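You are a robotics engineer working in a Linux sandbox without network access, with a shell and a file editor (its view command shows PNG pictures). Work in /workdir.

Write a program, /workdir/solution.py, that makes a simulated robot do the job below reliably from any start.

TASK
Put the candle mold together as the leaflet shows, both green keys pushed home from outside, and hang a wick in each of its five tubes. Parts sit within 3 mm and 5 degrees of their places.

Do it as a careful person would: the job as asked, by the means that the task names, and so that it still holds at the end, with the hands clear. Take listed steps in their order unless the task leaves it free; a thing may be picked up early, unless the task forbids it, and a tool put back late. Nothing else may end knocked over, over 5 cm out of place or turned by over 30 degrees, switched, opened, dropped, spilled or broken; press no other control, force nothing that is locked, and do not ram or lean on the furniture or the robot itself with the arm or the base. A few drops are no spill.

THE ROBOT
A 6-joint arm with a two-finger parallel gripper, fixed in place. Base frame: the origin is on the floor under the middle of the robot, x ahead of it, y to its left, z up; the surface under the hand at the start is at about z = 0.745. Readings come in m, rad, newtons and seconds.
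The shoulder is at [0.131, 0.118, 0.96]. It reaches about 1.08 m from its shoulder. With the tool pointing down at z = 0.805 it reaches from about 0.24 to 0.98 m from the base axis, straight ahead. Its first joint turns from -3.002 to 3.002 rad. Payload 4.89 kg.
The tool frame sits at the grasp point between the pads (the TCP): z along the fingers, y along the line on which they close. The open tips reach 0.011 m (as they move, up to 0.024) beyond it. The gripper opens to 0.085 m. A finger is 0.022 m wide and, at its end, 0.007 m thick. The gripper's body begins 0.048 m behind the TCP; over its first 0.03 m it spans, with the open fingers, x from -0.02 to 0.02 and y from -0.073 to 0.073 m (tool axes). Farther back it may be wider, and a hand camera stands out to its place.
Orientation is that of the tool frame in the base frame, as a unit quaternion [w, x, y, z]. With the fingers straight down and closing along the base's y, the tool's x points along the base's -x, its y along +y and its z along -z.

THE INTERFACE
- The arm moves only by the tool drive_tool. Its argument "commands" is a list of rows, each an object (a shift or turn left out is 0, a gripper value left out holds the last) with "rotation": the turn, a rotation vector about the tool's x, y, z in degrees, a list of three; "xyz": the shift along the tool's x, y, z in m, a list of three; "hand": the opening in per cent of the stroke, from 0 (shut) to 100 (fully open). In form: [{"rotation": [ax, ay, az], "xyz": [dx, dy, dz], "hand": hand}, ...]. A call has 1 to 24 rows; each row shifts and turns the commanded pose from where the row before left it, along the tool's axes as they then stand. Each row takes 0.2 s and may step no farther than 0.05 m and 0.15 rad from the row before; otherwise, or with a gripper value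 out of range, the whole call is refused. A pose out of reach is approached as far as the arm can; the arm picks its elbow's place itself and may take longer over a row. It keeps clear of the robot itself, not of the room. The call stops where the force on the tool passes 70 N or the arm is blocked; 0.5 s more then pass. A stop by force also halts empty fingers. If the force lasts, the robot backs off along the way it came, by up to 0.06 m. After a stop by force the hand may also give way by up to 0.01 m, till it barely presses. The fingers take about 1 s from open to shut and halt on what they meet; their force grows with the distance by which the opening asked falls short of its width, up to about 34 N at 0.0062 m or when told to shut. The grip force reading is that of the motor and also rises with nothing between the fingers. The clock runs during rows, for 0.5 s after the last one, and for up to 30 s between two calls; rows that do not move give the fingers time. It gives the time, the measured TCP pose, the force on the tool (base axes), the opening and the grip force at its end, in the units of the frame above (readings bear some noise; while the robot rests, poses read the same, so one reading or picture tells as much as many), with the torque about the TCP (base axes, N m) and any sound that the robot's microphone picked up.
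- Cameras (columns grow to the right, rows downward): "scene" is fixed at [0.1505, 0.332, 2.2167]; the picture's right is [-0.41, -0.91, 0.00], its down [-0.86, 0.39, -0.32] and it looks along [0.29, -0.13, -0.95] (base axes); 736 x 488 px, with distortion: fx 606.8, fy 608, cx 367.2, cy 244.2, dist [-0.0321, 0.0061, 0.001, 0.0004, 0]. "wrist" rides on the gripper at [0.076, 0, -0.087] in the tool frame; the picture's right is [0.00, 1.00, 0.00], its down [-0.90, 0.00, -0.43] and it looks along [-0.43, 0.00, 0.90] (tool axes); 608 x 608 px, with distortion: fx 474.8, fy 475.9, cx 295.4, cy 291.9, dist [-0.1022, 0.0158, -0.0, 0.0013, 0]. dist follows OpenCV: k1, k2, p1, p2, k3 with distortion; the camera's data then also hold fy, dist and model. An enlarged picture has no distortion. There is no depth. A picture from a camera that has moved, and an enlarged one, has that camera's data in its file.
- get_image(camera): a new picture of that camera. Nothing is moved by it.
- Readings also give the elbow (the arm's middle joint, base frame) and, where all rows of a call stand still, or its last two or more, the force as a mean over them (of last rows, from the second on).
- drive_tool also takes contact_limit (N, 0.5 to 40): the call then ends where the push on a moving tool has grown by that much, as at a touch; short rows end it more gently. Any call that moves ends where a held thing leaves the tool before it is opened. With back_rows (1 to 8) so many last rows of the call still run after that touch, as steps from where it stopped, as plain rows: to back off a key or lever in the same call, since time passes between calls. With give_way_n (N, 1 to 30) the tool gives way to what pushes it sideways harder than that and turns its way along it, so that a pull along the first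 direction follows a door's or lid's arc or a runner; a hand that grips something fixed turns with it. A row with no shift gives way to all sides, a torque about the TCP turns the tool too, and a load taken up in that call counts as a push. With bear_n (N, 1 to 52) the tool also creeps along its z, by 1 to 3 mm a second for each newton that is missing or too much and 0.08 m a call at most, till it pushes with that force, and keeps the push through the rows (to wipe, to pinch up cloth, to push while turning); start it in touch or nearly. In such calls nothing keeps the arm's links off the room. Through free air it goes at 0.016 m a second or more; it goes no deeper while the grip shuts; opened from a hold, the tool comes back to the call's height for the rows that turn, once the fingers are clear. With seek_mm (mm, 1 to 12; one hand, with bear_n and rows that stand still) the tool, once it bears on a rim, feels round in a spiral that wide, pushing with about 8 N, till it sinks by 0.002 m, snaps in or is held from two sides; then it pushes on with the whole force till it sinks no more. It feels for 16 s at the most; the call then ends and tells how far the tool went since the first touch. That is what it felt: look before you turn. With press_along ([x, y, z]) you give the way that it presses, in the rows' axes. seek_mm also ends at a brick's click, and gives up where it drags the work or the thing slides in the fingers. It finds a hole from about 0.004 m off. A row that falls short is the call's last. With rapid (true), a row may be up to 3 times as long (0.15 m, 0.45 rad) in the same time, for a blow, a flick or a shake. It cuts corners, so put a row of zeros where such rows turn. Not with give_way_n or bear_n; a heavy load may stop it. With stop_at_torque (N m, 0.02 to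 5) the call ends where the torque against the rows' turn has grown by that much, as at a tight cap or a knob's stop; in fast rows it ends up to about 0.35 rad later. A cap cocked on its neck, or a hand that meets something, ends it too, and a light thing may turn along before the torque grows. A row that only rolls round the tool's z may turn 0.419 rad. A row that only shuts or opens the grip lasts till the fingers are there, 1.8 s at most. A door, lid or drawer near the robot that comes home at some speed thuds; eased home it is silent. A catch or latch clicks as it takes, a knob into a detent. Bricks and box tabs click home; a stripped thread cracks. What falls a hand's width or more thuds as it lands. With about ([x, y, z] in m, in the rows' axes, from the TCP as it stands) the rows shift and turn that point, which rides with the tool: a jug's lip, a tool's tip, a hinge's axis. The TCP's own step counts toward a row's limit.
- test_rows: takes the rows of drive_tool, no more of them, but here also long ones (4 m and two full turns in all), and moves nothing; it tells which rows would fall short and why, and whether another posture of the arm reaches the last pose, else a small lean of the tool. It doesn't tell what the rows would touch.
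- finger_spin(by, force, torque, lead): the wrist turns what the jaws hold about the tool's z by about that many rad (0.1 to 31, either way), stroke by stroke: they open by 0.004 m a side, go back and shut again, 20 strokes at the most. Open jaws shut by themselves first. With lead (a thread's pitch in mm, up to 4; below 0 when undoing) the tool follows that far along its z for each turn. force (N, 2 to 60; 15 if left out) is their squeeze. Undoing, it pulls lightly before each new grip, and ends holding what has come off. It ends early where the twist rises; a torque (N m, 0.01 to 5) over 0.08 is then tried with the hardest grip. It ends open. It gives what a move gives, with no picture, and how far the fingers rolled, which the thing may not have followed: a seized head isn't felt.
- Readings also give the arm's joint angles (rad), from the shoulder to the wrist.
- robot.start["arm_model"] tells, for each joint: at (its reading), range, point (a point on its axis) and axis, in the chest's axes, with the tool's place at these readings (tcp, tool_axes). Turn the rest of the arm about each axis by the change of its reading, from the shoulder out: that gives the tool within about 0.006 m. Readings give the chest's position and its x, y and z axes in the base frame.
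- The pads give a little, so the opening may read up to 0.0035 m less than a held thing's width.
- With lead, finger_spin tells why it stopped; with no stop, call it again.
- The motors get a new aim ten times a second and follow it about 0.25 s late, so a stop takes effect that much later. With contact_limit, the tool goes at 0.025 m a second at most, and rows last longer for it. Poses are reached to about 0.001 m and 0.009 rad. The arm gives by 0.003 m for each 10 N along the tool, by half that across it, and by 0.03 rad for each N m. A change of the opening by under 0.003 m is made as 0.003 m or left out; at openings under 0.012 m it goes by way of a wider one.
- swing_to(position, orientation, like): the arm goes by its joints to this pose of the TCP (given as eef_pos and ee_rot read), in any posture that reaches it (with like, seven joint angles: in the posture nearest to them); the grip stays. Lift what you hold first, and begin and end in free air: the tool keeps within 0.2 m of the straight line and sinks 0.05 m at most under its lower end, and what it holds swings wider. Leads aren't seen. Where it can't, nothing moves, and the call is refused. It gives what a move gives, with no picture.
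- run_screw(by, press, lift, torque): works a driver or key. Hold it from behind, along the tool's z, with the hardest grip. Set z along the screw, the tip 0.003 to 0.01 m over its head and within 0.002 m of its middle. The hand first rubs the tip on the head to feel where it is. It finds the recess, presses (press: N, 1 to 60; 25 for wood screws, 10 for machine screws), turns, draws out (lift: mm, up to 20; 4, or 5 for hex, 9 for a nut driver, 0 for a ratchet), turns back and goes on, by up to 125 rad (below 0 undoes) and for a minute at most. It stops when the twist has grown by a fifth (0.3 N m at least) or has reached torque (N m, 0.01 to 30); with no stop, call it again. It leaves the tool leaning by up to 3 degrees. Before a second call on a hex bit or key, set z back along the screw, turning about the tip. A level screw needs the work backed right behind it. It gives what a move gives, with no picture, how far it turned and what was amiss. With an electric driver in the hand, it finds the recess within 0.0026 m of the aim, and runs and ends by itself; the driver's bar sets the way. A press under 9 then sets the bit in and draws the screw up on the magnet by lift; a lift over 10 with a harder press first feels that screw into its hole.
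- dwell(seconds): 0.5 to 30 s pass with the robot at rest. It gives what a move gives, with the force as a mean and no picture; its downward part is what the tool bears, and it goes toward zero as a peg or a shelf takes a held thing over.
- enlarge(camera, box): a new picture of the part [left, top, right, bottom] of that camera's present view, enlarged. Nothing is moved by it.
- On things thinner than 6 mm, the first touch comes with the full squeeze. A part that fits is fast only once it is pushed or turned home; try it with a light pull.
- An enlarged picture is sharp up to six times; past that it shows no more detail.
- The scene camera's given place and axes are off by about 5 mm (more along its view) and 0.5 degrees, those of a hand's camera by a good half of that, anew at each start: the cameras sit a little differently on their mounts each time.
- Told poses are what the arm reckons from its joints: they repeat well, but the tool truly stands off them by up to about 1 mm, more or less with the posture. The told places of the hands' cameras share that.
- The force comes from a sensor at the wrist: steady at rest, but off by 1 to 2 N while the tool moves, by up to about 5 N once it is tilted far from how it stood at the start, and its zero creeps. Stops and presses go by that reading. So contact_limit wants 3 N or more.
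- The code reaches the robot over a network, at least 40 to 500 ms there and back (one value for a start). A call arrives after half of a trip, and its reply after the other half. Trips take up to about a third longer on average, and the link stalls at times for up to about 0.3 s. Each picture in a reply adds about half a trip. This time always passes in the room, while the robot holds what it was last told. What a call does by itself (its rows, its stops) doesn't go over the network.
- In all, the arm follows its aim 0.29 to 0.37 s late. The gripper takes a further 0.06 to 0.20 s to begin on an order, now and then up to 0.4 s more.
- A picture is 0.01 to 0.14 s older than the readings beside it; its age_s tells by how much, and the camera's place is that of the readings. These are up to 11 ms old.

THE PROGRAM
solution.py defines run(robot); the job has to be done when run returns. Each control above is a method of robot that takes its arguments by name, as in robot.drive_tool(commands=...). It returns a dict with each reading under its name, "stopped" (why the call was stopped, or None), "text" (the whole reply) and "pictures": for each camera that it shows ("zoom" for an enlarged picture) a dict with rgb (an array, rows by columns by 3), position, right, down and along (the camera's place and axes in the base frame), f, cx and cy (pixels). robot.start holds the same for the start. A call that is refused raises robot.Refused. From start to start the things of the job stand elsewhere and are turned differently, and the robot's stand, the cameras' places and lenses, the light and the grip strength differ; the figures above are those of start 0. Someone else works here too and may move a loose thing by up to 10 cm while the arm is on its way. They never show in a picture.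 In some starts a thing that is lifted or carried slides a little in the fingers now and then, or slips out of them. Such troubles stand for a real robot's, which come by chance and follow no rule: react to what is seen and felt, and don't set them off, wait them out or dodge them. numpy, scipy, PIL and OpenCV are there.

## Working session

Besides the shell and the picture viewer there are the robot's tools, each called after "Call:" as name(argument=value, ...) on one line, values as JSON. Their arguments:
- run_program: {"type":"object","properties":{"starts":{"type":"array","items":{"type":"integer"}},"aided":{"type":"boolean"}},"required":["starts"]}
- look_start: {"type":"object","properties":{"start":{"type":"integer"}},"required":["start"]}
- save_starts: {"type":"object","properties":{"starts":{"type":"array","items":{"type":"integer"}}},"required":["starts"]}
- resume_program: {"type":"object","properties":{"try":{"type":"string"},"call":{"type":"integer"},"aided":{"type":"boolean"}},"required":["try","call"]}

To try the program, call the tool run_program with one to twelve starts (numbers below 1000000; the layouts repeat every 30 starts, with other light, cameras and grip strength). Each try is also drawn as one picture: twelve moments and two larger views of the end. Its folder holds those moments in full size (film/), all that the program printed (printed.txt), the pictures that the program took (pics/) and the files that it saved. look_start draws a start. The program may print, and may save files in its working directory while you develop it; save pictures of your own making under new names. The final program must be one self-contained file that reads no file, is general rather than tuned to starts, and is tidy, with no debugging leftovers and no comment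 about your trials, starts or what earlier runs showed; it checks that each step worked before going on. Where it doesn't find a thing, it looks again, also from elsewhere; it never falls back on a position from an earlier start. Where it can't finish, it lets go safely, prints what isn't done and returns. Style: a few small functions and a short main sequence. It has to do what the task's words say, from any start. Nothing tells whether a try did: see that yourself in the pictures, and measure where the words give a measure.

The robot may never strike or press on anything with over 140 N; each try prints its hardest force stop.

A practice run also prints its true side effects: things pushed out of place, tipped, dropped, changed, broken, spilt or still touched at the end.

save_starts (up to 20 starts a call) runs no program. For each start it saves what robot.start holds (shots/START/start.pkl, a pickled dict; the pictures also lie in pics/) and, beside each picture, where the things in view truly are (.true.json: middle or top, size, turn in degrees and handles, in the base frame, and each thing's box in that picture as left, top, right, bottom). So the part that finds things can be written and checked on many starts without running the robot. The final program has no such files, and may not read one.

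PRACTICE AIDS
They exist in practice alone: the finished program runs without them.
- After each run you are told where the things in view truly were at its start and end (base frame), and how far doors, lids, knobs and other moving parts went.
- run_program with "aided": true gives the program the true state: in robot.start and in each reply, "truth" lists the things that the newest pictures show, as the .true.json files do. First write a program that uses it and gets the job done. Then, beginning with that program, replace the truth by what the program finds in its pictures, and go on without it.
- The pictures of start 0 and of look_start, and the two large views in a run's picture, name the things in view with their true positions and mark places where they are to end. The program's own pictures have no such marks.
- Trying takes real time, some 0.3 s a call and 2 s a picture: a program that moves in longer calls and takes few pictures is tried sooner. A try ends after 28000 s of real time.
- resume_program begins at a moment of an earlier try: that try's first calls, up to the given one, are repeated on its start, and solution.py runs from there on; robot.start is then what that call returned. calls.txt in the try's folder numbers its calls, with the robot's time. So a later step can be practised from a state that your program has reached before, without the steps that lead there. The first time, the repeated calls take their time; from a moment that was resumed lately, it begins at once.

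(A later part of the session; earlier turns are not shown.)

Call:
run_program(starts=[102,84,85,86,87,88,89,90,91,92,93,94])

```text
start 102: the program ran to its end; ended at 1113 s after 528 calls; force stops 0; side effects: none; picture: runs/026_start102/film.png
truly, at the start (base frame, m): soapstone mold base middle [0.614, -0.138, 0.754], turned -6.0 degrees; rubber tip cup middle [0.53, 0.101, 0.765], turned 116.0 degrees; tin candle tube middle [0.72, 0.22, 0.814], turned -90.0 degrees; waxed wick middle [0.702, -0.369, 0.82], turned 7.0 degrees; rubber tip cup middle [0.594, 0.145, 0.765], turned -1.0 degrees; tin candle tube middle [0.674, -0.001, 0.81], turned 32.0 degrees; waxed wick middle [0.708, -0.419, 0.82], turned 7.0 degrees; rubber tip cup middle [0.49, 0.174, 0.753], turned 5.0 degrees; tin candle tube middle [0.622, 0.014, 0.81], turned -155.0 degrees; waxed wick middle [0.715, -0.468, 0.82], turned 7.0 degrees; rubber tip cup middle [0.617, 0.096, 0.765], turned -53.0 degrees; tin candle tube middle [0.694, 0.06, 0.769], turned -94.0 degrees; waxed wick middle [0.721, -0.518, 0.82], turned 7.0 degrees; rubber tip cup middle [0.51, 0.039, 0.758], turned -52.0 degrees; tin candle tube middle [0.57, -0.011, 0.81], turned 41.0 degrees; waxed wick middle [0.728, -0.568, 0.82], turned 7.0 degrees
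truly, at the end (base frame, m): soapstone mold base middle [0.614, -0.138, 0.754], turned -6.0 degrees; tin candle tube middle [0.543, -0.131, 0.812], turned -131.0 degrees; waxed wick middle [0.543, -0.129, 0.83], turned -96.0 degrees; tin candle tube middle [0.649, -0.141, 0.812], turned 31.0 degrees; waxed wick middle [0.65, -0.141, 0.83], turned -96.0 degrees; tin candle tube middle [0.614, -0.139, 0.812], turned -163.0 degrees; waxed wick middle [0.686, -0.144, 0.83], turned -95.0 degrees; tin candle tube middle [0.685, -0.144, 0.812], turned -163.0 degrees; waxed wick middle [0.614, -0.138, 0.83], turned -96.0 degrees; tin candle tube middle [0.578, -0.134, 0.812], turned 34.0 degrees; waxed wick middle [0.578, -0.133, 0.83], turned -96.0 degrees; walnut post middle [0.722, -0.15, 0.814], turned 174.0 degrees; green wooden key middle [0.723, -0.15, 0.863], turned -6.0 degrees; walnut post middle [0.507, -0.127, 0.814], turned -6.0 degrees; green wooden key middle [0.504, -0.128, 0.863], turned 175.0 degrees; oak top plank middle [0.614, -0.139, 0.848], turned -6.0 degrees
The mold is together and all five wicks hang in it.

start 84: the program ran to its end; ended at 1305 s after 522 calls; force stops 0; side effects: none; picture: runs/026_start84/film.png
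truly, at the start (base frame, m): soapstone mold base middle [0.686, 0.107, 0.754], turned 107.0 degrees; rubber tip cup middle [0.58, 0.361, 0.765], turned -44.0 degrees; tin candle tube middle [0.775, 0.522, 0.814], turned -89.0 degrees; waxed wick middle [0.77, -0.1, 0.82], turned 0.0 degrees; rubber tip cup middle [0.577, 0.485, 0.765], turned 165.0 degrees; tin candle tube middle [0.721, 0.314, 0.81], turned -136.0 degrees; waxed wick middle [0.77, -0.15, 0.82], turned 0.0 degrees; rubber tip cup middle [0.655, 0.519, 0.765], turned -25.0 degrees; tin candle tube middle [0.581, 0.528, 0.81], turned 179.0 degrees; waxed wick middle [0.77, -0.2, 0.82], turned 0.0 degrees; rubber tip cup middle [0.631, 0.383, 0.765], turned 144.0 degrees; tin candle tube middle [0.7, 0.522, 0.81], turned 104.0 degrees; waxed wick middle [0.77, -0.25, 0.82], turned 0.0 degrees; rubber tip cup middle [0.652, 0.307, 0.765], turned 58.0 degrees; tin candle tube middle [0.777, 0.322, 0.814], turned -89.0 degrees; waxed wick middle [0.77, -0.3, 0.82], turned 0.0 degrees
truly, at the end (base frame, m): soapstone mold base middle [0.686, 0.107, 0.754], turned 107.0 degrees; rubber tip cup middle [0.697, 0.072, 0.763], turned -115.0 degrees; tin candle tube middle [0.665, 0.176, 0.812], turned -170.0 degrees; waxed wick middle [0.677, 0.142, 0.83], turned 17.0 degrees; rubber tip cup middle [0.665, 0.176, 0.763], turned 84.0 degrees; tin candle tube middle [0.686, 0.107, 0.812], turned 162.0 degrees; waxed wick middle [0.687, 0.107, 0.83], turned 17.0 degrees; rubber tip cup middle [0.676, 0.141, 0.763], turned -86.0 degrees; tin candle tube middle [0.708, 0.039, 0.812], turned 99.0 degrees; waxed wick middle [0.666, 0.176, 0.83], turned 17.0 degrees; rubber tip cup middle [0.708, 0.038,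 0.763], turned 110.0 degrees; tin candle tube middle [0.697, 0.072, 0.812], turned 24.0 degrees; waxed wick middle [0.707, 0.038, 0.83], turned 17.0 degrees; rubber tip cup middle [0.686, 0.107, 0.763], turned 19.0 degrees; tin candle tube middle [0.676, 0.141, 0.812], turned -156.0 degrees; waxed wick middle [0.696, 0.072, 0.83], turned 17.0 degrees
Setback: a cup is not where it was.
Setback: a key is not where it was.
The mold is together and all five wicks hang in it.

start 85: the program ran to its end; ended at 1065 s after 513 calls; force stops 0; side effects: none; picture: runs/026_start85/film.png
truly, at the start (base frame, m): soapstone mold base middle [0.653, 0.099, 0.754], turned -135.0 degrees; rubber tip cup middle [0.64, 0.52, 0.765], turned -90.0 degrees; tin candle tube middle [0.465, 0.471, 0.757], turned -75.0 degrees; waxed wick middle [0.739, -0.128, 0.82], turned -6.0 degrees; rubber tip cup middle [0.628, 0.476, 0.765], turned -173.0 degrees; tin candle tube middle [0.679, 0.471, 0.81], turned -48.0 degrees; waxed wick middle [0.733, -0.178, 0.82], turned -6.0 degrees; rubber tip cup middle [0.504, 0.411, 0.753], turned 3.0 degrees; tin candle tube middle [0.693, 0.422, 0.769], turned -100.0 degrees; waxed wick middle [0.728, -0.228, 0.82], turned -6.0 degrees; rubber tip cup middle [0.627, 0.361, 0.765], turned -66.0 degrees; tin candle tube middle [0.576, 0.338, 0.81], turned 166.0 degrees; waxed wick middle [0.723, -0.277, 0.82], turned -6.0 degrees; rubber tip cup middle [0.671, 0.294, 0.765], turned -44.0 degrees; tin candle tube middle [0.588, 0.533, 0.81], turned 144.0 degrees; waxed wick middle [0.718, -0.327, 0.82], turned -6.0 degrees
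truly, at the end (base frame, m): soapstone mold base middle [0.653, 0.099, 0.754], turned -135.0 degrees; tin candle tube middle [0.702, 0.15, 0.812], turned -112.0 degrees; waxed wick middle [0.653, 0.098, 0.83], turned -45.0 degrees; tin candle tube middle [0.653, 0.099, 0.812], turned -38.0 degrees; waxed wick middle [0.703, 0.15, 0.83], turned -45.0 degrees; tin candle tube middle [0.677, 0.125, 0.812], turned -98.0 degrees; waxed wick middle [0.677, 0.125, 0.83], turned -45.0 degrees; tin candle tube middle [0.603, 0.047, 0.812], turned 147.0 degrees; waxed wick middle [0.602, 0.047, 0.83], turned -44.0 degrees; tin candle tube middle [0.628, 0.074, 0.812], turned 118.0 degrees; waxed wick middle [0.627, 0.073, 0.83], turned -45.0 degrees; walnut post middle [0.729, 0.175, 0.814], turned -135.0 degrees; green wooden key middle [0.73, 0.176, 0.863], turned 45.0 degrees; walnut post middle [0.577, 0.023, 0.814], turned 45.0 degrees; green wooden key middle [0.575, 0.022, 0.863], turned -135.0 degrees; oak top plank middle [0.653, 0.099, 0.848], turned 45.0 degrees
The mold is together and all five wicks hang in it.

start 86: the program ran to its end; ended at 1119 s after 517 calls; force stops 0; side effects: none; picture: runs/026_start86/film.png
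truly, at the start (base frame, m): soapstone mold base middle [0.643, -0.121, 0.754], turned -32.0 degrees; rubber tip cup middle [0.58, 0.19, 0.765], turned -139.0 degrees; tin candle tube middle [0.66, 0.326, 0.81], turned -58.0 degrees; waxed wick middle [0.727, -0.297, 0.82], turned 0.0 degrees; rubber tip cup middle [0.633, 0.165, 0.765], turned -35.0 degrees; tin candle tube middle [0.62, 0.107, 0.81], turned -146.0 degrees; waxed wick middle [0.727, -0.347, 0.82], turned 0.0 degrees; rubber tip cup middle [0.517, 0.247, 0.765], turned 172.0 degrees; tin candle tube middle [0.717, 0.272, 0.814], turned -164.0 degrees; waxed wick middle [0.727, -0.397, 0.82], turned 0.0 degrees; rubber tip cup middle [0.465, 0.197, 0.753], turned -7.0 degrees; tin candle tube middle [0.718, 0.171, 0.814], turned -88.0 degrees; waxed wick middle [0.727, -0.447, 0.82], turned 0.0 degrees; rubber tip cup middle [0.526, 0.1, 0.765], turned 119.0 degrees; tin candle tube middle [0.672, 0.108, 0.81], turned 175.0 degrees; waxed wick middle [0.728, -0.497, 0.82], turned 0.0 degrees
truly, at the end (base frame, m): soapstone mold base middle [0.643, -0.121, 0.754], turned -32.0 degrees; tin candle tube middle [0.613, -0.102, 0.812], turned -89.0 degrees; waxed wick middle [0.583, -0.083, 0.83], turned 58.0 degrees; tin candle tube middle [0.582, -0.083, 0.812], turned -160.0 degrees; waxed wick middle [0.674, -0.14, 0.83], turned 58.0 degrees; tin candle tube middle [0.674, -0.14, 0.812], turned 150.0 degrees; waxed wick middle [0.704, -0.159, 0.83], turned 58.0 degrees; tin candle tube middle [0.643, -0.121, 0.812], turned -130.0 degrees; waxed wick middle [0.643, -0.122, 0.83], turned 58.0 degrees; tin candle tube middle [0.704, -0.159, 0.812], turned 153.0 degrees; waxed wick middle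 [0.613, -0.101, 0.83], turned 58.0 degrees; walnut post middle [0.734, -0.179, 0.814], turned -32.0 degrees; green wooden key middle [0.736, -0.179, 0.863], turned -32.0 degrees; walnut post middle [0.551, -0.064, 0.814], turned -32.0 degrees; green wooden key middle [0.55, -0.063, 0.863], turned 148.0 degrees; oak top plank middle [0.643, -0.121, 0.848], turned 148.0 degrees
The mold is together and all five wicks hang in it.

start 87: the program ran to its end; ended at 1294 s after 623 calls; force stops 0; side effects: none; picture: runs/026_start87/film.png
truly, at the start (base frame, m): soapstone mold base middle [0.438, 0.439, 0.754], turned 15.0 degrees; rubber tip cup middle [0.243, 0.75, 0.765], turned 69.0 degrees; tin candle tube middle [0.402, 0.635, 0.81], turned 107.0 degrees; waxed wick middle [0.71, 0.361, 0.82], turned 53.0 degrees; rubber tip cup middle [0.133, 0.591, 0.753], turned -103.0 degrees; tin candle tube middle [0.33, 0.625, 0.81], turned 73.0 degrees; waxed wick middle [0.75, 0.331, 0.82], turned 53.0 degrees; rubber tip cup middle [0.25, 0.658, 0.765], turned 82.0 degrees; tin candle tube middle [0.354, 0.735, 0.814], turned -45.0 degrees; waxed wick middle [0.79, 0.301, 0.82], turned 53.0 degrees; rubber tip cup middle [0.246, 0.542, 0.757], turned -47.0 degrees; tin candle tube middle [0.389, 0.7, 0.814], turned -45.0 degrees; waxed wick middle [0.83, 0.271, 0.82], turned 53.0 degrees; rubber tip cup middle [0.283, 0.508, 0.759], turned -91.0 degrees; tin candle tube middle [0.354, 0.562, 0.81], turned -69.0 degrees; waxed wick middle [0.87, 0.241, 0.82], turned 53.0 degrees
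truly, at the end (base frame, m): soapstone mold base middle [0.438, 0.439, 0.754], turned 15.0 degrees; rubber tip cup middle [0.508, 0.457, 0.763], turned 46.0 degrees; tin candle tube middle [0.439, 0.44, 0.812], turned 112.0 degrees; waxed wick middle [0.507, 0.459, 0.83], turned 105.0 degrees; tin candle tube middle [0.404, 0.431, 0.812], turned 66.0 degrees; waxed wick middle [0.404, 0.431, 0.83], turned 105.0 degrees; tin candle tube middle [0.508, 0.458, 0.812], turned -69.0 degrees; waxed wick middle [0.473, 0.449, 0.83], turned 105.0 degrees; tin candle tube middle [0.474, 0.448, 0.812], turned -98.0 degrees; waxed wick middle [0.437, 0.439, 0.83], turned 105.0 degrees; rubber tip cup middle [0.404, 0.429, 0.763], turned -97.0 degrees; tin candle tube middle [0.369, 0.422, 0.812], turned -88.0 degrees; waxed wick middle [0.369, 0.421, 0.83], turned 105.0 degrees; walnut post middle [0.334, 0.411, 0.814], turned 15.0 degrees; green wooden key middle [0.544, 0.467, 0.863], turned 15.0 degrees; walnut post middle [0.543, 0.466, 0.814], turned 15.0 degrees
Setback: the plate cannot be set down as it sits in the fingers.
Setback: the hand was stopped: stopped in row 5: the held thing left the tool; the commanded pose is now the measured one.
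Setback: the hand was stopped: stopped in row 7: the held thing left the tool; the commanded pose is now the measured one.
The mold is together and all five wicks hang in it.

start 88: the program ran to its end; ended at 1032 s after 507 calls; force stops 0; side effects: none; picture: runs/026_start88/film.png
truly, at the start (base frame, m): soapstone mold base middle [0.627, 0.066, 0.754], turned -112.0 degrees; rubber tip cup middle [0.658, 0.384, 0.765], turned 72.0 degrees; tin candle tube middle [0.72, 0.47, 0.814], turned -90.0 degrees; waxed wick middle [0.717, -0.141, 0.82], turned 1.0 degrees; rubber tip cup middle [0.555, 0.381, 0.765], turned -164.0 degrees; tin candle tube middle [0.72, 0.42, 0.814], turned -90.0 degrees; waxed wick middle [0.718, -0.191, 0.82], turned 1.0 degrees; rubber tip cup middle [0.606, 0.359, 0.765], turned 114.0 degrees; tin candle tube middle [0.699, 0.313, 0.769], turned -94.0 degrees; waxed wick middle [0.719, -0.241, 0.82], turned 1.0 degrees; rubber tip cup middle [0.56, 0.334, 0.765], turned 83.0 degrees; tin candle tube middle [0.595, 0.243, 0.81], turned 3.0 degrees; waxed wick middle [0.719, -0.291, 0.82], turned 1.0 degrees; rubber tip cup middle [0.568, 0.287, 0.765], turned 145.0 degrees; tin candle tube middle [0.72, 0.37, 0.814], turned -82.0 degrees; waxed wick middle [0.72, -0.341, 0.82], turned 1.0 degrees
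truly, at the end (base frame, m): soapstone mold base middle [0.627, 0.066, 0.754], turned -112.0 degrees; tin candle tube middle [0.614, 0.033, 0.812], turned -120.0 degrees; waxed wick middle [0.615, 0.032, 0.83], turned -22.0 degrees; tin candle tube middle [0.641, 0.098, 0.812], turned -90.0 degrees; waxed wick middle [0.602, -0.001, 0.83], turned -22.0 degrees; tin candle tube middle [0.654, 0.133, 0.812], turned -90.0 degrees; waxed wick middle [0.655, 0.132, 0.83], turned -22.0 degrees; tin candle tube middle [0.601, -0.001, 0.812], turned 15.0 degrees; waxed wick middle [0.642, 0.098, 0.83], turned -22.0 degrees; tin candle tube middle [0.628, 0.066, 0.812], turned -112.0 degrees; waxed wick middle [0.629, 0.066, 0.83], turned -22.0 degrees; walnut post middle [0.668, 0.166, 0.814], turned -112.0 degrees; green wooden key middle [0.585, -0.035, 0.863], turned -112.0 degrees; walnut post middle [0.586, -0.033, 0.814], turned -112.0 degrees; green wooden key middle [0.668, 0.167, 0.863], turned 68.0 degrees; oak top plank middle [0.627, 0.066, 0.848], turned 68.0 degrees
Setback: the fingers did not close on the cup.
The mold is together and all five wicks hang in it.

start 89: the program ran to its end; ended at 1222 s after 490 calls; force stops 0; side effects: none; picture: runs/026_start89/film.png
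truly, at the start (base frame, m): soapstone mold base middle [0.725, 0.147, 0.754], turned 41.0 degrees; rubber tip cup middle [0.74, 0.57, 0.765], turned -90.0 degrees; tin candle tube middle [0.725, 0.35, 0.81], turned -70.0 degrees; waxed wick middle [0.82, -0.05, 0.82], turned 0.0 degrees; rubber tip cup middle [0.6, 0.494, 0.753], turned 123.0 degrees; tin candle tube middle [0.82, 0.52, 0.814], turned -90.0 degrees; waxed wick middle [0.82, -0.1, 0.82], turned 0.0 degrees; rubber tip cup middle [0.561, 0.433, 0.753], turned 152.0 degrees; tin candle tube middle [0.776, 0.468, 0.81], turned -176.0 degrees; waxed wick middle [0.82, -0.15, 0.82], turned 0.0 degrees; rubber tip cup middle [0.706, 0.529, 0.765], turned -157.0 degrees; tin candle tube middle [0.82, 0.42, 0.814], turned -90.0 degrees; waxed wick middle [0.82, -0.2, 0.82], turned 0.0 degrees; rubber tip cup middle [0.621, 0.345, 0.765], turned -29.0 degrees; tin candle tube middle [0.82, 0.37, 0.814], turned -90.0 degrees; waxed wick middle [0.82, -0.25, 0.82], turned 0.0 degrees
truly, at the end (base frame, m): soapstone mold base middle [0.725, 0.147, 0.754], turned 41.0 degrees; tin candle tube middle [0.671, 0.1, 0.812], turned -87.0 degrees; waxed wick middle [0.671, 0.099, 0.83], turned -49.0 degrees; tin candle tube middle [0.752, 0.17, 0.812], turned -102.0 degrees; waxed wick middle [0.726, 0.147, 0.83], turned -49.0 degrees; tin candle tube middle [0.698, 0.124, 0.812], turned -177.0 degrees; waxed wick middle [0.78, 0.195, 0.83], turned -49.0 degrees; rubber tip cup middle [0.779, 0.194, 0.763], turned -97.0 degrees; tin candle tube middle [0.78, 0.195, 0.812], turned -103.0 degrees; waxed wick middle [0.698, 0.124, 0.83], turned -49.0 degrees; tin candle tube middle [0.726, 0.147, 0.812],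 turned -147.0 degrees; waxed wick middle [0.753, 0.171, 0.83], turned -49.0 degrees; walnut post middle [0.806, 0.218, 0.814], turned -139.0 degrees; green wooden key middle [0.808, 0.22, 0.863], turned 41.0 degrees; walnut post middle [0.644, 0.076, 0.814], turned 41.0 degrees; green wooden key middle [0.642, 0.075, 0.863], turned -139.0 degrees
The mold is together and all five wicks hang in it.

start 90: the simulator could not run this start; take another

start 91: the program ran to its end; ended at 1348 s after 567 calls; force stops 0; side effects: none; picture: runs/026_start91/film.png
truly, at the start (base frame, m): soapstone mold base middle [0.691, 0.008, 0.754], turned -13.0 degrees; rubber tip cup middle [0.586, 0.351, 0.753], turned -153.0 degrees; tin candle tube middle [0.643, 0.195, 0.81], turned -101.0 degrees; waxed wick middle [0.82, -0.2, 0.82], turned 0.0 degrees; rubber tip cup middle [0.744, 0.4, 0.765], turned -14.0 degrees; tin candle tube middle [0.82, 0.37, 0.814], turned -90.0 degrees; waxed wick middle [0.82, -0.25, 0.82], turned 0.0 degrees; rubber tip cup middle [0.576, 0.418, 0.753], turned -164.0 degrees; tin candle tube middle [0.82, 0.32, 0.814], turned -90.0 degrees; waxed wick middle [0.82, -0.3, 0.82], turned 0.0 degrees; rubber tip cup middle [0.673, 0.354, 0.765], turned 55.0 degrees; tin candle tube middle [0.755, 0.192, 0.81], turned -155.0 degrees; waxed wick middle [0.82, -0.35, 0.82], turned 0.0 degrees; rubber tip cup middle [0.775, 0.316, 0.765], turned 54.0 degrees; tin candle tube middle [0.693, 0.222, 0.81], turned 116.0 degrees; waxed wick middle [0.82, -0.4, 0.82], turned 0.0 degrees
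truly, at the end (base frame, m): soapstone mold base middle [0.691, 0.008, 0.754], turned -13.0 degrees; rubber tip cup middle [0.727, 0.0, 0.763], turned -144.0 degrees; tin candle tube middle [0.762, -0.008, 0.812], turned -110.0 degrees; waxed wick middle [0.762, -0.008, 0.83], turned 77.0 degrees; rubber tip cup middle [0.657, 0.017, 0.763], turned -34.0 degrees; tin candle tube middle [0.657, 0.017, 0.812], turned -109.0 degrees; waxed wick middle [0.692, 0.01, 0.83], turned 77.0 degrees; rubber tip cup middle [0.762, -0.008, 0.763], turned 164.0 degrees; tin candle tube middle [0.692, 0.009, 0.812], turned -156.0 degrees; waxed wick middle [0.621, 0.025, 0.83], turned 77.0 degrees; rubber tip cup middle [0.692, 0.008, 0.763], turned -34.0 degrees; tin candle tube middle [0.622, 0.024, 0.812], turned -155.0 degrees; waxed wick middle [0.727, 0.001, 0.83], turned 77.0 degrees; rubber tip cup middle [0.622, 0.024, 0.763], turned -125.0 degrees; tin candle tube middle [0.727, 0.001, 0.812], turned 100.0 degrees; waxed wick middle [0.657, 0.018, 0.83], turned 77.0 degrees
The mold is together and all five wicks hang in it.

start 92: the program ran to its end; ended at 1058 s after 490 calls; force stops 0; side effects: none; picture: runs/026_start92/film.png
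truly, at the start (base frame, m): soapstone mold base middle [0.588, 0.091, 0.754], turned -27.0 degrees; rubber tip cup middle [0.64, 0.52, 0.765], turned -90.0 degrees; tin candle tube middle [0.72, 0.52, 0.814], turned -90.0 degrees; waxed wick middle [0.728, -0.121, 0.82], turned -3.0 degrees; rubber tip cup middle [0.472, 0.409, 0.753], turned 44.0 degrees; tin candle tube middle [0.672, 0.382, 0.81], turned -138.0 degrees; waxed wick middle [0.725, -0.171, 0.82], turned -3.0 degrees; rubber tip cup middle [0.626, 0.444, 0.765], turned -63.0 degrees; tin candle tube middle [0.72, 0.42, 0.814], turned -90.0 degrees; waxed wick middle [0.723, -0.221, 0.82], turned -3.0 degrees; rubber tip cup middle [0.509, 0.361, 0.758], turned -52.0 degrees; tin candle tube middle [0.583, 0.29, 0.81], turned -74.0 degrees; waxed wick middle [0.721, -0.271, 0.82], turned -3.0 degrees; rubber tip cup middle [0.64, 0.32, 0.765], turned -90.0 degrees; tin candle tube middle [0.695, 0.355, 0.769], turned 78.0 degrees; waxed wick middle [0.718, -0.321, 0.82], turned -3.0 degrees
truly, at the end (base frame, m): soapstone mold base middle [0.589, 0.091, 0.754], turned -27.0 degrees; tin candle tube middle [0.557, 0.108, 0.812], turned -124.0 degrees; waxed wick middle [0.654, 0.059, 0.83], turned 63.0 degrees; tin candle tube middle [0.589, 0.091, 0.812], turned -154.0 degrees; waxed wick middle [0.589, 0.092, 0.83], turned 63.0 degrees; tin candle tube middle [0.622, 0.075, 0.812], turned -117.0 degrees; waxed wick middle [0.526, 0.125, 0.83], turned 63.0 degrees; tin candle tube middle [0.655, 0.059, 0.812], turned -94.0 degrees; waxed wick middle [0.622, 0.076, 0.83], turned 63.0 degrees; tin candle tube middle [0.525, 0.124, 0.812], turned -169.0 degrees; waxed wick middle [0.557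, 0.109, 0.83], turned 64.0 degrees; walnut post middle [0.685, 0.042, 0.814], turned 153.0 degrees; green wooden key middle [0.686, 0.041, 0.863], turned -27.0 degrees; walnut post middle [0.492, 0.139, 0.814], turned -27.0 degrees; green wooden key middle [0.49, 0.14, 0.863], turned 153.0 degrees; oak top plank middle [0.589, 0.091, 0.848], turned -27.0 degrees
The mold is together and all five wicks hang in it.

start 93: the program ran to its end; ended at 1429 s after 540 calls; force stops 0; side effects: none; picture: runs/026_start93/film.png
truly, at the start (base frame, m): soapstone mold base middle [0.589, 0.099, 0.754], turned 8.0 degrees; rubber tip cup middle [0.469, 0.47, 0.753], turned 65.0 degrees; tin candle tube middle [0.73, 0.565, 0.814], turned -92.0 degrees; waxed wick middle [0.716, -0.051, 0.82], turned 0.0 degrees; rubber tip cup middle [0.65, 0.555, 0.765], turned 143.0 degrees; tin candle tube middle [0.674, 0.374, 0.81], turned -173.0 degrees; waxed wick middle [0.715, -0.101, 0.82], turned 0.0 degrees; rubber tip cup middle [0.566, 0.513, 0.765], turned -178.0 degrees; tin candle tube middle [0.68, 0.464, 0.81], turned -168.0 degrees; waxed wick middle [0.715, -0.151, 0.82], turned 0.0 degrees; rubber tip cup middle [0.645, 0.418, 0.765], turned -92.0 degrees; tin candle tube middle [0.538, 0.373, 0.81], turned 41.0 degrees; waxed wick middle [0.715, -0.201, 0.82], turned 0.0 degrees; rubber tip cup middle [0.621, 0.377, 0.765], turned -119.0 degrees; tin candle tube middle [0.723, 0.365, 0.814], turned -92.0 degrees; waxed wick middle [0.714, -0.251, 0.82], turned 0.0 degrees
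truly, at the end (base frame, m): soapstone mold base middle [0.589, 0.099, 0.754], turned 8.0 degrees; tin candle tube middle [0.661, 0.109, 0.812], turned -119.0 degrees; waxed wick middle [0.553, 0.095, 0.83], turned 98.0 degrees; tin candle tube middle [0.624, 0.105, 0.812], turned -174.0 degrees; waxed wick middle [0.625, 0.104, 0.83], turned 98.0 degrees; tin candle tube middle [0.554, 0.094, 0.812], turned -166.0 degrees; waxed wick middle [0.66, 0.11, 0.83], turned 98.0 degrees; tin candle tube middle [0.518, 0.088, 0.812], turned 20.0 degrees; waxed wick middle [0.518, 0.089, 0.83], turned 98.0 degrees; tin candle tube middle [0.589, 0.099, 0.812], turned -104.0 degrees; waxed wick middle [0.59, 0.1, 0.83], turned 98.0 degrees; walnut post middle [0.696, 0.115, 0.814], turned 8.0 degrees; green wooden key middle [0.698, 0.115, 0.863], turned 9.0 degrees; walnut post middle [0.483, 0.083, 0.814], turned -171.0 degrees; green wooden key middle [0.481, 0.083, 0.863], turned -171.0 degrees; oak top plank middle [0.589, 0.099, 0.848], turned 9.0 degrees
Setback: the hand was stopped: stopped in row 17: the held thing left the tool; the commanded pose is now the measured one.
The mold is together and all five wicks hang in it.

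start 94: the program ran to its end; ended at 1113 s after 550 calls; force stops 0; side effects: none; picture: runs/026_start94/film.png
truly, at the start (base frame, m): soapstone mold base middle [0.609, 0.114, 0.754], turned -18.0 degrees; rubber tip cup middle [0.64, 0.47, 0.765], turned -90.0 degrees; tin candle tube middle [0.72, 0.47, 0.814], turned -90.0 degrees; waxed wick middle [0.692, -0.139, 0.82], turned 18.0 degrees; rubber tip cup middle [0.505, 0.378, 0.757], turned 88.0 degrees; tin candle tube middle [0.68, 0.422, 0.81], turned -86.0 degrees; waxed wick middle [0.708, -0.186, 0.82], turned 18.0 degrees; rubber tip cup middle [0.64, 0.37, 0.765], turned -90.0 degrees; tin candle tube middle [0.72, 0.37, 0.814], turned -90.0 degrees; waxed wick middle [0.724, -0.234, 0.82], turned 18.0 degrees; rubber tip cup middle [0.484, 0.443, 0.753], turned 102.0 degrees; tin candle tube middle [0.72, 0.32, 0.814], turned -90.0 degrees; waxed wick middle [0.739, -0.281, 0.82], turned 18.0 degrees; rubber tip cup middle [0.613, 0.249, 0.765], turned -169.0 degrees; tin candle tube middle [0.665, 0.319, 0.81], turned -101.0 degrees; waxed wick middle [0.755, -0.329, 0.82], turned 18.0 degrees
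truly, at the end (base frame, m): soapstone mold base middle [0.609, 0.113, 0.754], turned -18.0 degrees; rubber tip cup middle [0.643, 0.102, 0.763], turned -67.0 degrees; tin candle tube middle [0.541, 0.135, 0.812], turned -113.0 degrees; waxed wick middle [0.643, 0.101, 0.83], turned 72.0 degrees; tin candle tube middle [0.576, 0.124, 0.812], turned -79.0 degrees; waxed wick middle [0.575, 0.125, 0.83], turned 72.0 degrees; rubber tip cup middle [0.575, 0.124, 0.763], turned -60.0 degrees; tin candle tube middle [0.642, 0.102, 0.812], turned -133.0 degrees; waxed wick middle [0.54, 0.136, 0.83], turned 72.0 degrees; rubber tip cup middle [0.677, 0.092, 0.763], turned 84.0 degrees; tin candle tube middle [0.609, 0.113, 0.812], turned -100.0 degrees; waxed wick middle [0.609, 0.114, 0.83], turned 72.0 degrees; rubber tip cup middle [0.609, 0.113, 0.763], turned 175.0 degrees; tin candle tube middle [0.678, 0.092, 0.812], turned -116.0 degrees; waxed wick middle [0.677, 0.092, 0.83], turned 72.0 degrees; walnut post middle [0.711, 0.081, 0.814], turned -18.0 degrees
Setback: a post is not where it was.
The mold is together and all five wicks hang in it.
```

```bash
cd /workdir; cp -r src v/src_026; for d in runs/026_*; do echo == $d; grep -E "centre:|TROUBLE" $d/log.txt | cut -c1-150; done
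```

```text
== runs/026_start102
  centre: wick 4 [71.8  0.7] miss [-0.2 -0.4] 0.3 deg [1482s #512]
  centre: wick 3 [35.5  0.1] miss [ 0.1 -0.2] 0.1 deg [1485s #515]
  centre: wick 2 [-0.3 -0.4] miss [0.1 0.1] 0.1 deg [1488s #518]
  centre: wick 1 [-36.3   0.8] miss [ 0.2 -0.8] 0.4 deg [1492s #521]
  centre: wick 0 [-71.4   1. ] miss [-0.6 -1. ] 0.1 deg [1496s #524]
== runs/026_start84
TROUBLE a cup is not where it was [271s #60]
TROUBLE a key is not where it was [832s #260]
  centre: wick 4 [72.1  0.3] miss [-0.3  0.2] 0.0 deg [1678s #506]
  centre: wick 3 [36.  -0.3] miss [-0.6 -0.2] 0.2 deg [1682s #509]
  centre: wick 2 [0.4 0.3] miss [-0.3 -0.1] 0.1 deg [1686s #512]
  centre: wick 1 [-35.9   1.4] miss [0.8 0.2] 0.1 deg [1691s #515]
  centre: wick 0 [-71.7   0.6] miss [0.4 0.3] 0.1 deg [1695s #518]
== runs/026_start85
  centre: wick 4 [71.5  0.5] miss [-0.1  0.3] 0.1 deg [1371s #497]
  centre: wick 3 [35.8  0.4] miss [0.1 0.1] 0.1 deg [1375s #500]
  centre: wick 2 [-0.4 -0.8] miss [0.1 1.2] 0.1 deg [1379s #503]
  centre: wick 1 [-35.9  -0.4] miss [0.2 0.5] 0.0 deg [1382s #506]
  centre: wick 0 [-72.1  -0.9] miss [-0.   0.5] 0.3 deg [1385s #509]
== runs/026_start86
  centre: wick 4 [72.6 -0.6] miss [-0.6  0.5] 0.1 deg [1506s #501]
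  centre: wick 3 [36.4 -1. ] miss [0.2 0.6] 0.1 deg [1510s #504]
  centre: wick 2 [ 0.2 -1.3] miss [0.2 1. ] 0.1 deg [1514s #507]
  centre: wick 1 [-36.   -0.3] miss [ 0.1 -0.2] 0.3 deg [1518s #510]
  centre: wick 0 [-71.4  -0.5] miss [-0.5  0.4] 0.2 deg [1522s #513]
== runs/026_start87
TROUBLE the plate cannot be set down as it sits in the fingers [789s #244]
TROUBLE the hand was stopped: stopped in row 5: the held thing left the tool; the commanded pose is now the measured one [1061s #335]
TROUBLE the hand was stopped: stopped in row 7: the held thing left the tool; the commanded pose is now the measured one [1612s #548]
  centre: wick 4 [71.9  0.7] miss [ 0.5 -0.5] 0.2 deg [1736s #598]
  centre: wick 3 [36.3 -0.3] miss [ 0.2 -0.1] 0.2 deg [1739s #601]
  centre: wick 2 [-0.4  0. ] miss [1.  0.2] 0.0 deg [1742s #604]
  centre: wick 1 [-35.1   1. ] miss [-0.2 -1.1] 0.3 deg [1745s #607]
  centre: wick 0 [-72.3   1.4] miss [ 0.8 -1.1] 0.0 deg [1748s #610]
  centre: wick 0 [-71.2  -0.1] miss [-0.6  0. ] 0.1 deg [1769s #619]
== runs/026_start88
TROUBLE the fingers did not close on the cup [250s #46]
  centre: wick 4 [71.9  0.2] miss [-0.8  0.4] 0.0 deg [1384s #491]
  centre: wick 3 [35.8 -0.5] miss [-1.2  0.5] 0.7 deg [1388s #494]
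  centre: wick 2 [ 0.6 -0.4] miss [-0.9  0.1] 0.1 deg [1391s #497]
  centre: wick 1 [-35.4  -0.6] miss [-0.9  0.2] 0.4 deg [1395s #500]
  centre: wick 0 [-71.5  -0.5] miss [-1.   0.2] 0.2 deg [1398s #503]
== runs/026_start89
  centre: wick 4 [72.4  0.7] miss [-0.  -0.3] 0.0 deg [1581s #465]
  centre: wick 3 [36.4  0.2] miss [-0.7 -0.6] 0.2 deg [1585s #468]
  centre: wick 2 [0.7 0.8] miss [-0.  -0.8] 0.0 deg [1589s #471]
  centre: wick 1 [-35.3   1.6] miss [ 0.2 -1.1] 0.2 deg [1593s #474]
  centre: wick 0 [-71.6   2.2] miss [ 0.8 -1.3] 0.1 deg [1597s #477]
  centre: wick 0 [-71.8   0.8] miss [-0.1 -0. ] 0.0 deg [1618s #486]
== runs/026_start90
TROUBLE no tube can be taken [3699s #360]
== runs/026_start91
  centre: wick 4 [72.2  0.9] miss [0.6 0.1] 0.1 deg [1856s #551]
  centre: wick 3 [36.  -0.7] miss [-0.1 -1. ] 0.1 deg [1860s #554]
  centre: wick 2 [-0.5 -0.3] miss [-0.3 -0.5] 0.3 deg [1864s #557]
  centre: wick 1 [-36.7   0.7] miss [-0.3  0.3] 0.1 deg [1867s #560]
  centre: wick 0 [-72.2   1.6] miss [0.4 0.9] 0.2 deg [1870s #563]
== runs/026_start92
  centre: wick 4 [72. -1.] miss [-0.4 -1. ] 0.2 deg [1382s #474]
  centre: wick 3 [36.1 -0.9] miss [-0.4 -1. ] 0.0 deg [1386s #477]
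  centre: wick 2 [0.3 0.4] miss [ 0.5 -0.2] 0.1 deg [1389s #480]
  centre: wick 1 [-36.4   0.2] miss [-0.1 -0.3] 0.2 deg [1393s #483]
  centre: wick 0 [-72.4   1.3] miss [0.6 0.7] 0.0 deg [1397s #486]
== runs/026_start93
TROUBLE the hand was stopped: stopped in row 17: the held thing left the tool; the commanded pose is now the measured one [700s #183]
  centre: wick 4 [71.7 -0.4] miss [0.7 0. ] 0.0 deg [1851s #524]
  centre: wick 3 [36.7 -0.8] miss [-0.8  0.6] 0.2 deg [1855s #527]
  centre: wick 2 [ 1.1 -0.3] miss [-1.  -0.4] 0.4 deg [1859s #530]
  centre: wick 1 [-35.8   0.5] miss [ 0.2 -0.5] 0.2 deg [1864s #533]
  centre: wick 0 [-71.3  -0.5] miss [-0.4 -0.1] 0.3 deg [1868s #536]
== runs/026_start94
TROUBLE a post is not where it was [594s #172]
  centre: wick 4 [71.7 -0.7] miss [ 0.1 -0.6] 0.4 deg [1513s #534]
  centre: wick 3 [35.9 -0.4] miss [ 0.4 -0.4] 0.1 deg [1516s #537]
  centre: wick 2 [ 0.  -0.5] miss [ 0.  -0.6] 0.1 deg [1520s #540]
  centre: wick 1 [-36.7   0.3] miss [-0.5  0.3] 0.1 deg [1523s #543]
  centre: wick 0 [-72.1  -0.8] miss [-0.1 -0.4] 0.4 deg [1526s #546]
```

View /workdir/runs/026_start87/film.png

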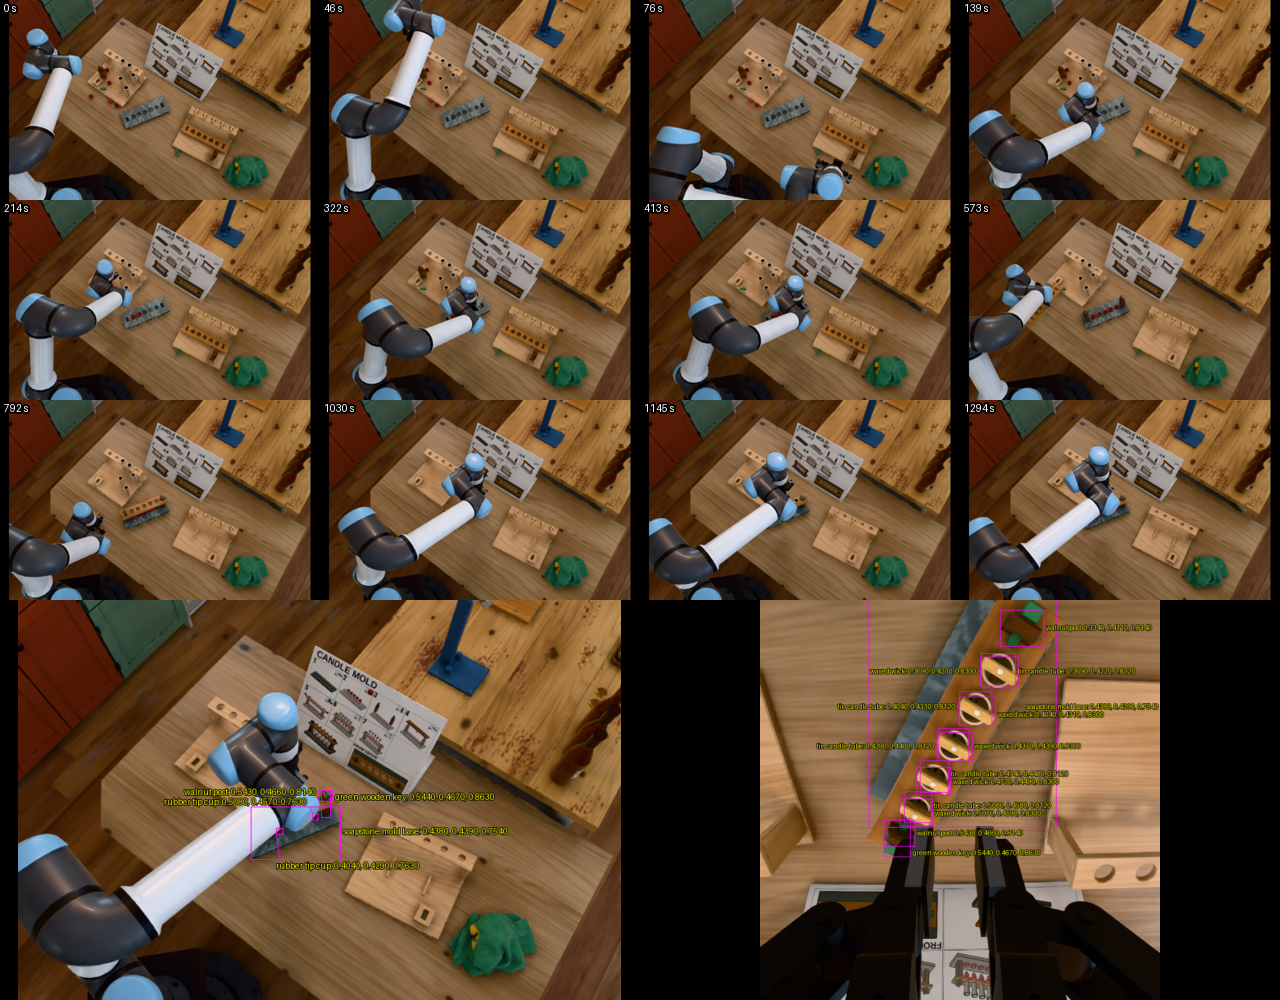

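```bash
cd /workdir; ls -la runs/026_start90 | head -70; grep -v "^    " runs/026_start90/log.txt | tail -90 | cut -c1-190; cat runs/026_start90/printed.txt; tail -3 runs/026_start90/calls.txt
```

```text
total 376
drwxr-xr-x   4 agent agent   4096 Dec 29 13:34 .
drwxr-xr-x 137 agent agent   4096 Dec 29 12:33 ..
drwxr-xr-x   2 agent agent  20480 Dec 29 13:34 .link
-rw-r--r--   1 agent agent  30279 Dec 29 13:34 log.txt
drwxr-xr-x   2 agent agent  12288 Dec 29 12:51 pics
-rw-r--r--   1 agent agent     31 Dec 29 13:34 printed.txt
-rw-r--r--   1 agent agent   8077 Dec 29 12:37 s045.pkl
-rw-r--r--   1 agent agent   8091 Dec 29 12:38 s064.pkl
-rw-r--r--   1 agent agent   8092 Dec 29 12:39 s083.pkl
-rw-r--r--   1 agent agent   8093 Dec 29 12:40 s102.pkl
-rw-r--r--   1 agent agent   8094 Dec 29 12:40 s123.pkl
-rw-r--r--   1 agent agent   8095 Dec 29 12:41 s142.pkl
-rw-r--r--   1 agent agent   8095 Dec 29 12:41 s146.pkl
-rw-r--r--   1 agent agent   8096 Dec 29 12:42 s167.pkl
-rw-r--r--   1 agent agent   8096 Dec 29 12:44 s188.pkl
-rw-r--r--   1 agent agent   8097 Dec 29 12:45 s207.pkl
-rw-r--r--   1 agent agent   8097 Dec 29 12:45 s211.pkl
-rw-r--r--   1 agent agent   8098 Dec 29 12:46 s237.pkl
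-rw-r--r--   1 agent agent   8098 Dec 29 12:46 s241.pkl
-rw-r--r--   1 agent agent   8115 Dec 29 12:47 s262.pkl
-rw-r--r--   1 agent agent   8134 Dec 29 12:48 s281.pkl
-rw-r--r--   1 agent agent   8116 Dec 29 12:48 s290.pkl
-rw-r--r--   1 agent agent   8101 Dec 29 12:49 s299.pkl
-rw-r--r--   1 agent agent   8101 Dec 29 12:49 s303.pkl
-rw-r--r--   1 agent agent   8102 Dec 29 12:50 s322.pkl
-rw-r--r--   1 agent agent   8103 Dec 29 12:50 s341.pkl
-rw-r--r--   1 agent agent   8104 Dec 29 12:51 s360.pkl
-rw-r--r--   1 agent agent   7876 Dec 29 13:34 s360b.pkl
-rw-r--r--   1 agent agent 112123 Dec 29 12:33 solution.py
-rw-r--r--   1 agent agent   7876 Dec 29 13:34 trouble0.pkl
  track key [-0.5  0.2  0. ] 0.1 deg, score 1.42
  track key [-0.  0.  0.] 0.2 deg, score 1.41
  gripped 14.1 of 14.0, off -0.0 0.4
  held key [-0.2  0.3 -0.1] [ 0.   0.1 -0. ] score 1.09
  held key [-0.3  0.3 -0. ] [-0.   0.5 -0. ] score 1.28
  anchor base [-0.4  0.8  0. ] 0.00 deg 92 0.92
  held key [-0.3  0.3 -0.2] [-0.  -0.1  0. ] score 1.28
  anchor base [-0.1  0.3  0. ] 0.00 deg 84 0.91
  touch 0.8
  home: short by -2.5 F [0.  0.3 0.9] 
  track key [ 0.3 -0.8  0. ] 0.7 deg, score 1.40
  set down key [568, 4, 863] tilt 0 slot None [-114.7   -0.4   90. ] 0.7 deg [861s #262]
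  tactic 1 1 0.5 False [861s #262]
plan key [582, -136, 767] tilt 0 slot None cost 0.44 tip [-13.7   0.    5.5] slant 0 way 1 [867s #262]
  track key [0.  0.2 0. ] 0.0 deg, score 1.40
  track key [-0.3  0.   0. ] 0.0 deg, score 1.36
  gripped 14.1 of 14.0, off 0.4 -0.2
  held key [ 0.1 -0.   0.2] [-0.  -0.5  0. ] score 1.38
  held key [ 0.1 -0.   0.3] [ 0.  -0.7  0. ] score 1.43
  anchor base [ 0.3 -0.9  0. ] 0.00 deg 63 0.89
  held key [ 0.1 -0.   0.3] [ 0.  -0.8  0. ] score 1.43
  anchor base [ 0. -0.  0.] 0.00 deg 28 0.78
  anchor base [-0.  0.  0.] 0.03 deg 28 0.78
  touch -0.1
  home: short by -2.3 F [-0.5  1.2  0.8] 
  track key [0.3 2.7 0. ] 1.0 deg, score 1.36
  set down key [598, 223, 863] tilt 0 slot None [116.7   0.   90. ] 1.0 deg [920s #281]
  anchor base [-0.3  0.3  0. ] 0.00 deg 67 0.89
  pushed to 2.3 F [ 0.  -0.8  1.6]  [935s #288]
  anchor base [ 0.4 -0.3  0. ] 0.00 deg 66 0.89
  pushed to 2.2 F [-0.3  1.2  0.7]  [957s #297]
  anchor base [-0.1 -0.1  0. ] 0.00 deg 133 0.94
  anchor base [0.1 0.1 0. ] 0.00 deg 93 0.90
  inspect cup 0 1.08 [0.  0.4]
  inspect cup 1 1.13 [0.5 0.4]
  inspect cup 2 1.00 [0.3 0.1]
  inspect cup 3 1.07 [0.3 0.6]
  inspect cup 4 0.99 [0.5 0.5]
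  inspect plate 0 1.29 [-0.7  0.1]
  inspect key 0 1.28 [-0.7 -0.2]
  inspect key 1 1.31 [ 1. -0.]
  tactic 5 72 0.5 False [970s #303]
plan tube [572, 299, 810] tilt 0 slot None cost 0.08 tip [ 0.  0. 97.] slant 0 way 1 [973s #303]
  track tube [-0.3  0.   0. ] 0.0 deg, score 1.28
  track tube [-0.4 -0.1  0. ] 0.0 deg, score 1.20
  gripped 26.8 of 27.0, off -0.5 0.1
  held tube [0.  0.3 0. ] [ 0. -0. -0.] score 0.88
  held tube [0.  0.2 0. ] [ 0. -0. -0.] score 0.87
  anchor base [-0.1  0.1  0. ] 0.00 deg 111 0.93
  held tube [0.1 0.2 0. ] [-0.  0. -0.] score 0.86
  anchor base [0. 0. 0.] 0.00 deg 111 0.93
  home: short by 0.6 F [-0.7  0.4  1.4] stopped
  track tube [0.3 0.1 0. ] 0.0 deg, score 1.31
  set down tube [574, 41, 812] tilt 0 slot None [-71.8  -0.3  -4. ] 0.0 deg [1018s #322]
  tactic 4 72 0.5 False [1018s #322]
plan tube [667, 418, 811] tilt 0 slot None cost 0.08 tip [ 0.  0. 97.] slant 0 way 1 [1020s #322]
  track tube [-0.3  0.   0. ] 0.0 deg, score 1.36
  track tube [-0.2 -0.1  0. ] 0.0 deg, score 1.13
  gripped 26.8 of 27.0, off -0.0 0.2
  held tube [ 0.5 -0.   0.4] [-0. -0.  0.] score 0.81
  held tube [0.4 0.  0.4] [ 0.  -0.1 -0. ] score 0.91
  anchor base [0.2 0.  0. ] 0.00 deg 105 0.92
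  held tube [0.5 0.  0.4] [ 0. -0. -0.] score 0.91
  anchor base [-0.2 -0.1  0. ] 0.00 deg 105 0.93
  home: short by 1.1 F [-1.   1.2  1.3] stopped
  track tube [0.8 0.6 0. ] 0.0 deg, score 1.23
  set down tube [579, 77, 812] tilt 0 slot None [-35.3  -0.7  -4. ] 0.0 deg [1066s #341]
  tactic 3 72 0.5 False [1066s #341]
plan tube [720, 320, 815] tilt 0 slot None cost 0.24 tip [ 0.  0. 97.] slant 0 way 1 [1074s #341]
  track tube [-0.4 -0.5  0. ] 0.0 deg, score 1.34
  track tube [-0.3  0.2  0. ] 0.0 deg, score 1.20
  gripped 25.3 of 27.0, off -0.4 -0.5
  held tube [-0.   0.2  0.1] [ 0.  -0.2 -0. ] score 0.82
  held tube [-0.1  0.2  0.1] [ 0.  -0.2 -0. ] score 0.90
  anchor base [0.1 0.2 0. ] 0.00 deg 89 0.87
  held tube [0.  0.2 0.1] [ 0.  -0.1 -0. ] score 0.90
  anchor base [-0.1  0.1  0. ] 0.00 deg 87 0.92
  home: short by 1.3 F [0.  0.5 1.2] stopped
  track tube [ 0.8 -0.1  0. ] 0.0 deg, score 1.26
  set down tube [584, 112, 812] tilt 0 slot None [-0.  -0.8 -4. ] 0.0 deg [1129s #360]
  tactic 2 72 0.5 False [1129s #360]
  tactic 2 72 1.6 False [1140s #360]
  tactic 2 180 1.2 False [1446s #360]
  tactic 2 72 3 False [2865s #360]
  tactic 2 180 3 False [3279s #360]
  tactic 0 0 1.6 False [3670s #360]
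  tactic 0 0 3 False [3670s #360]
  tactic 2 180 5 True [3670s #360]
TROUBLE no tube can be taken [3699s #360]
search [0.5 0.3 0.8] {'tube': 2} [3699s #360]
Setback: no tube can be taken.tail: cannot open 'runs/026_start90/calls.txt' for reading: No such file or directory
```

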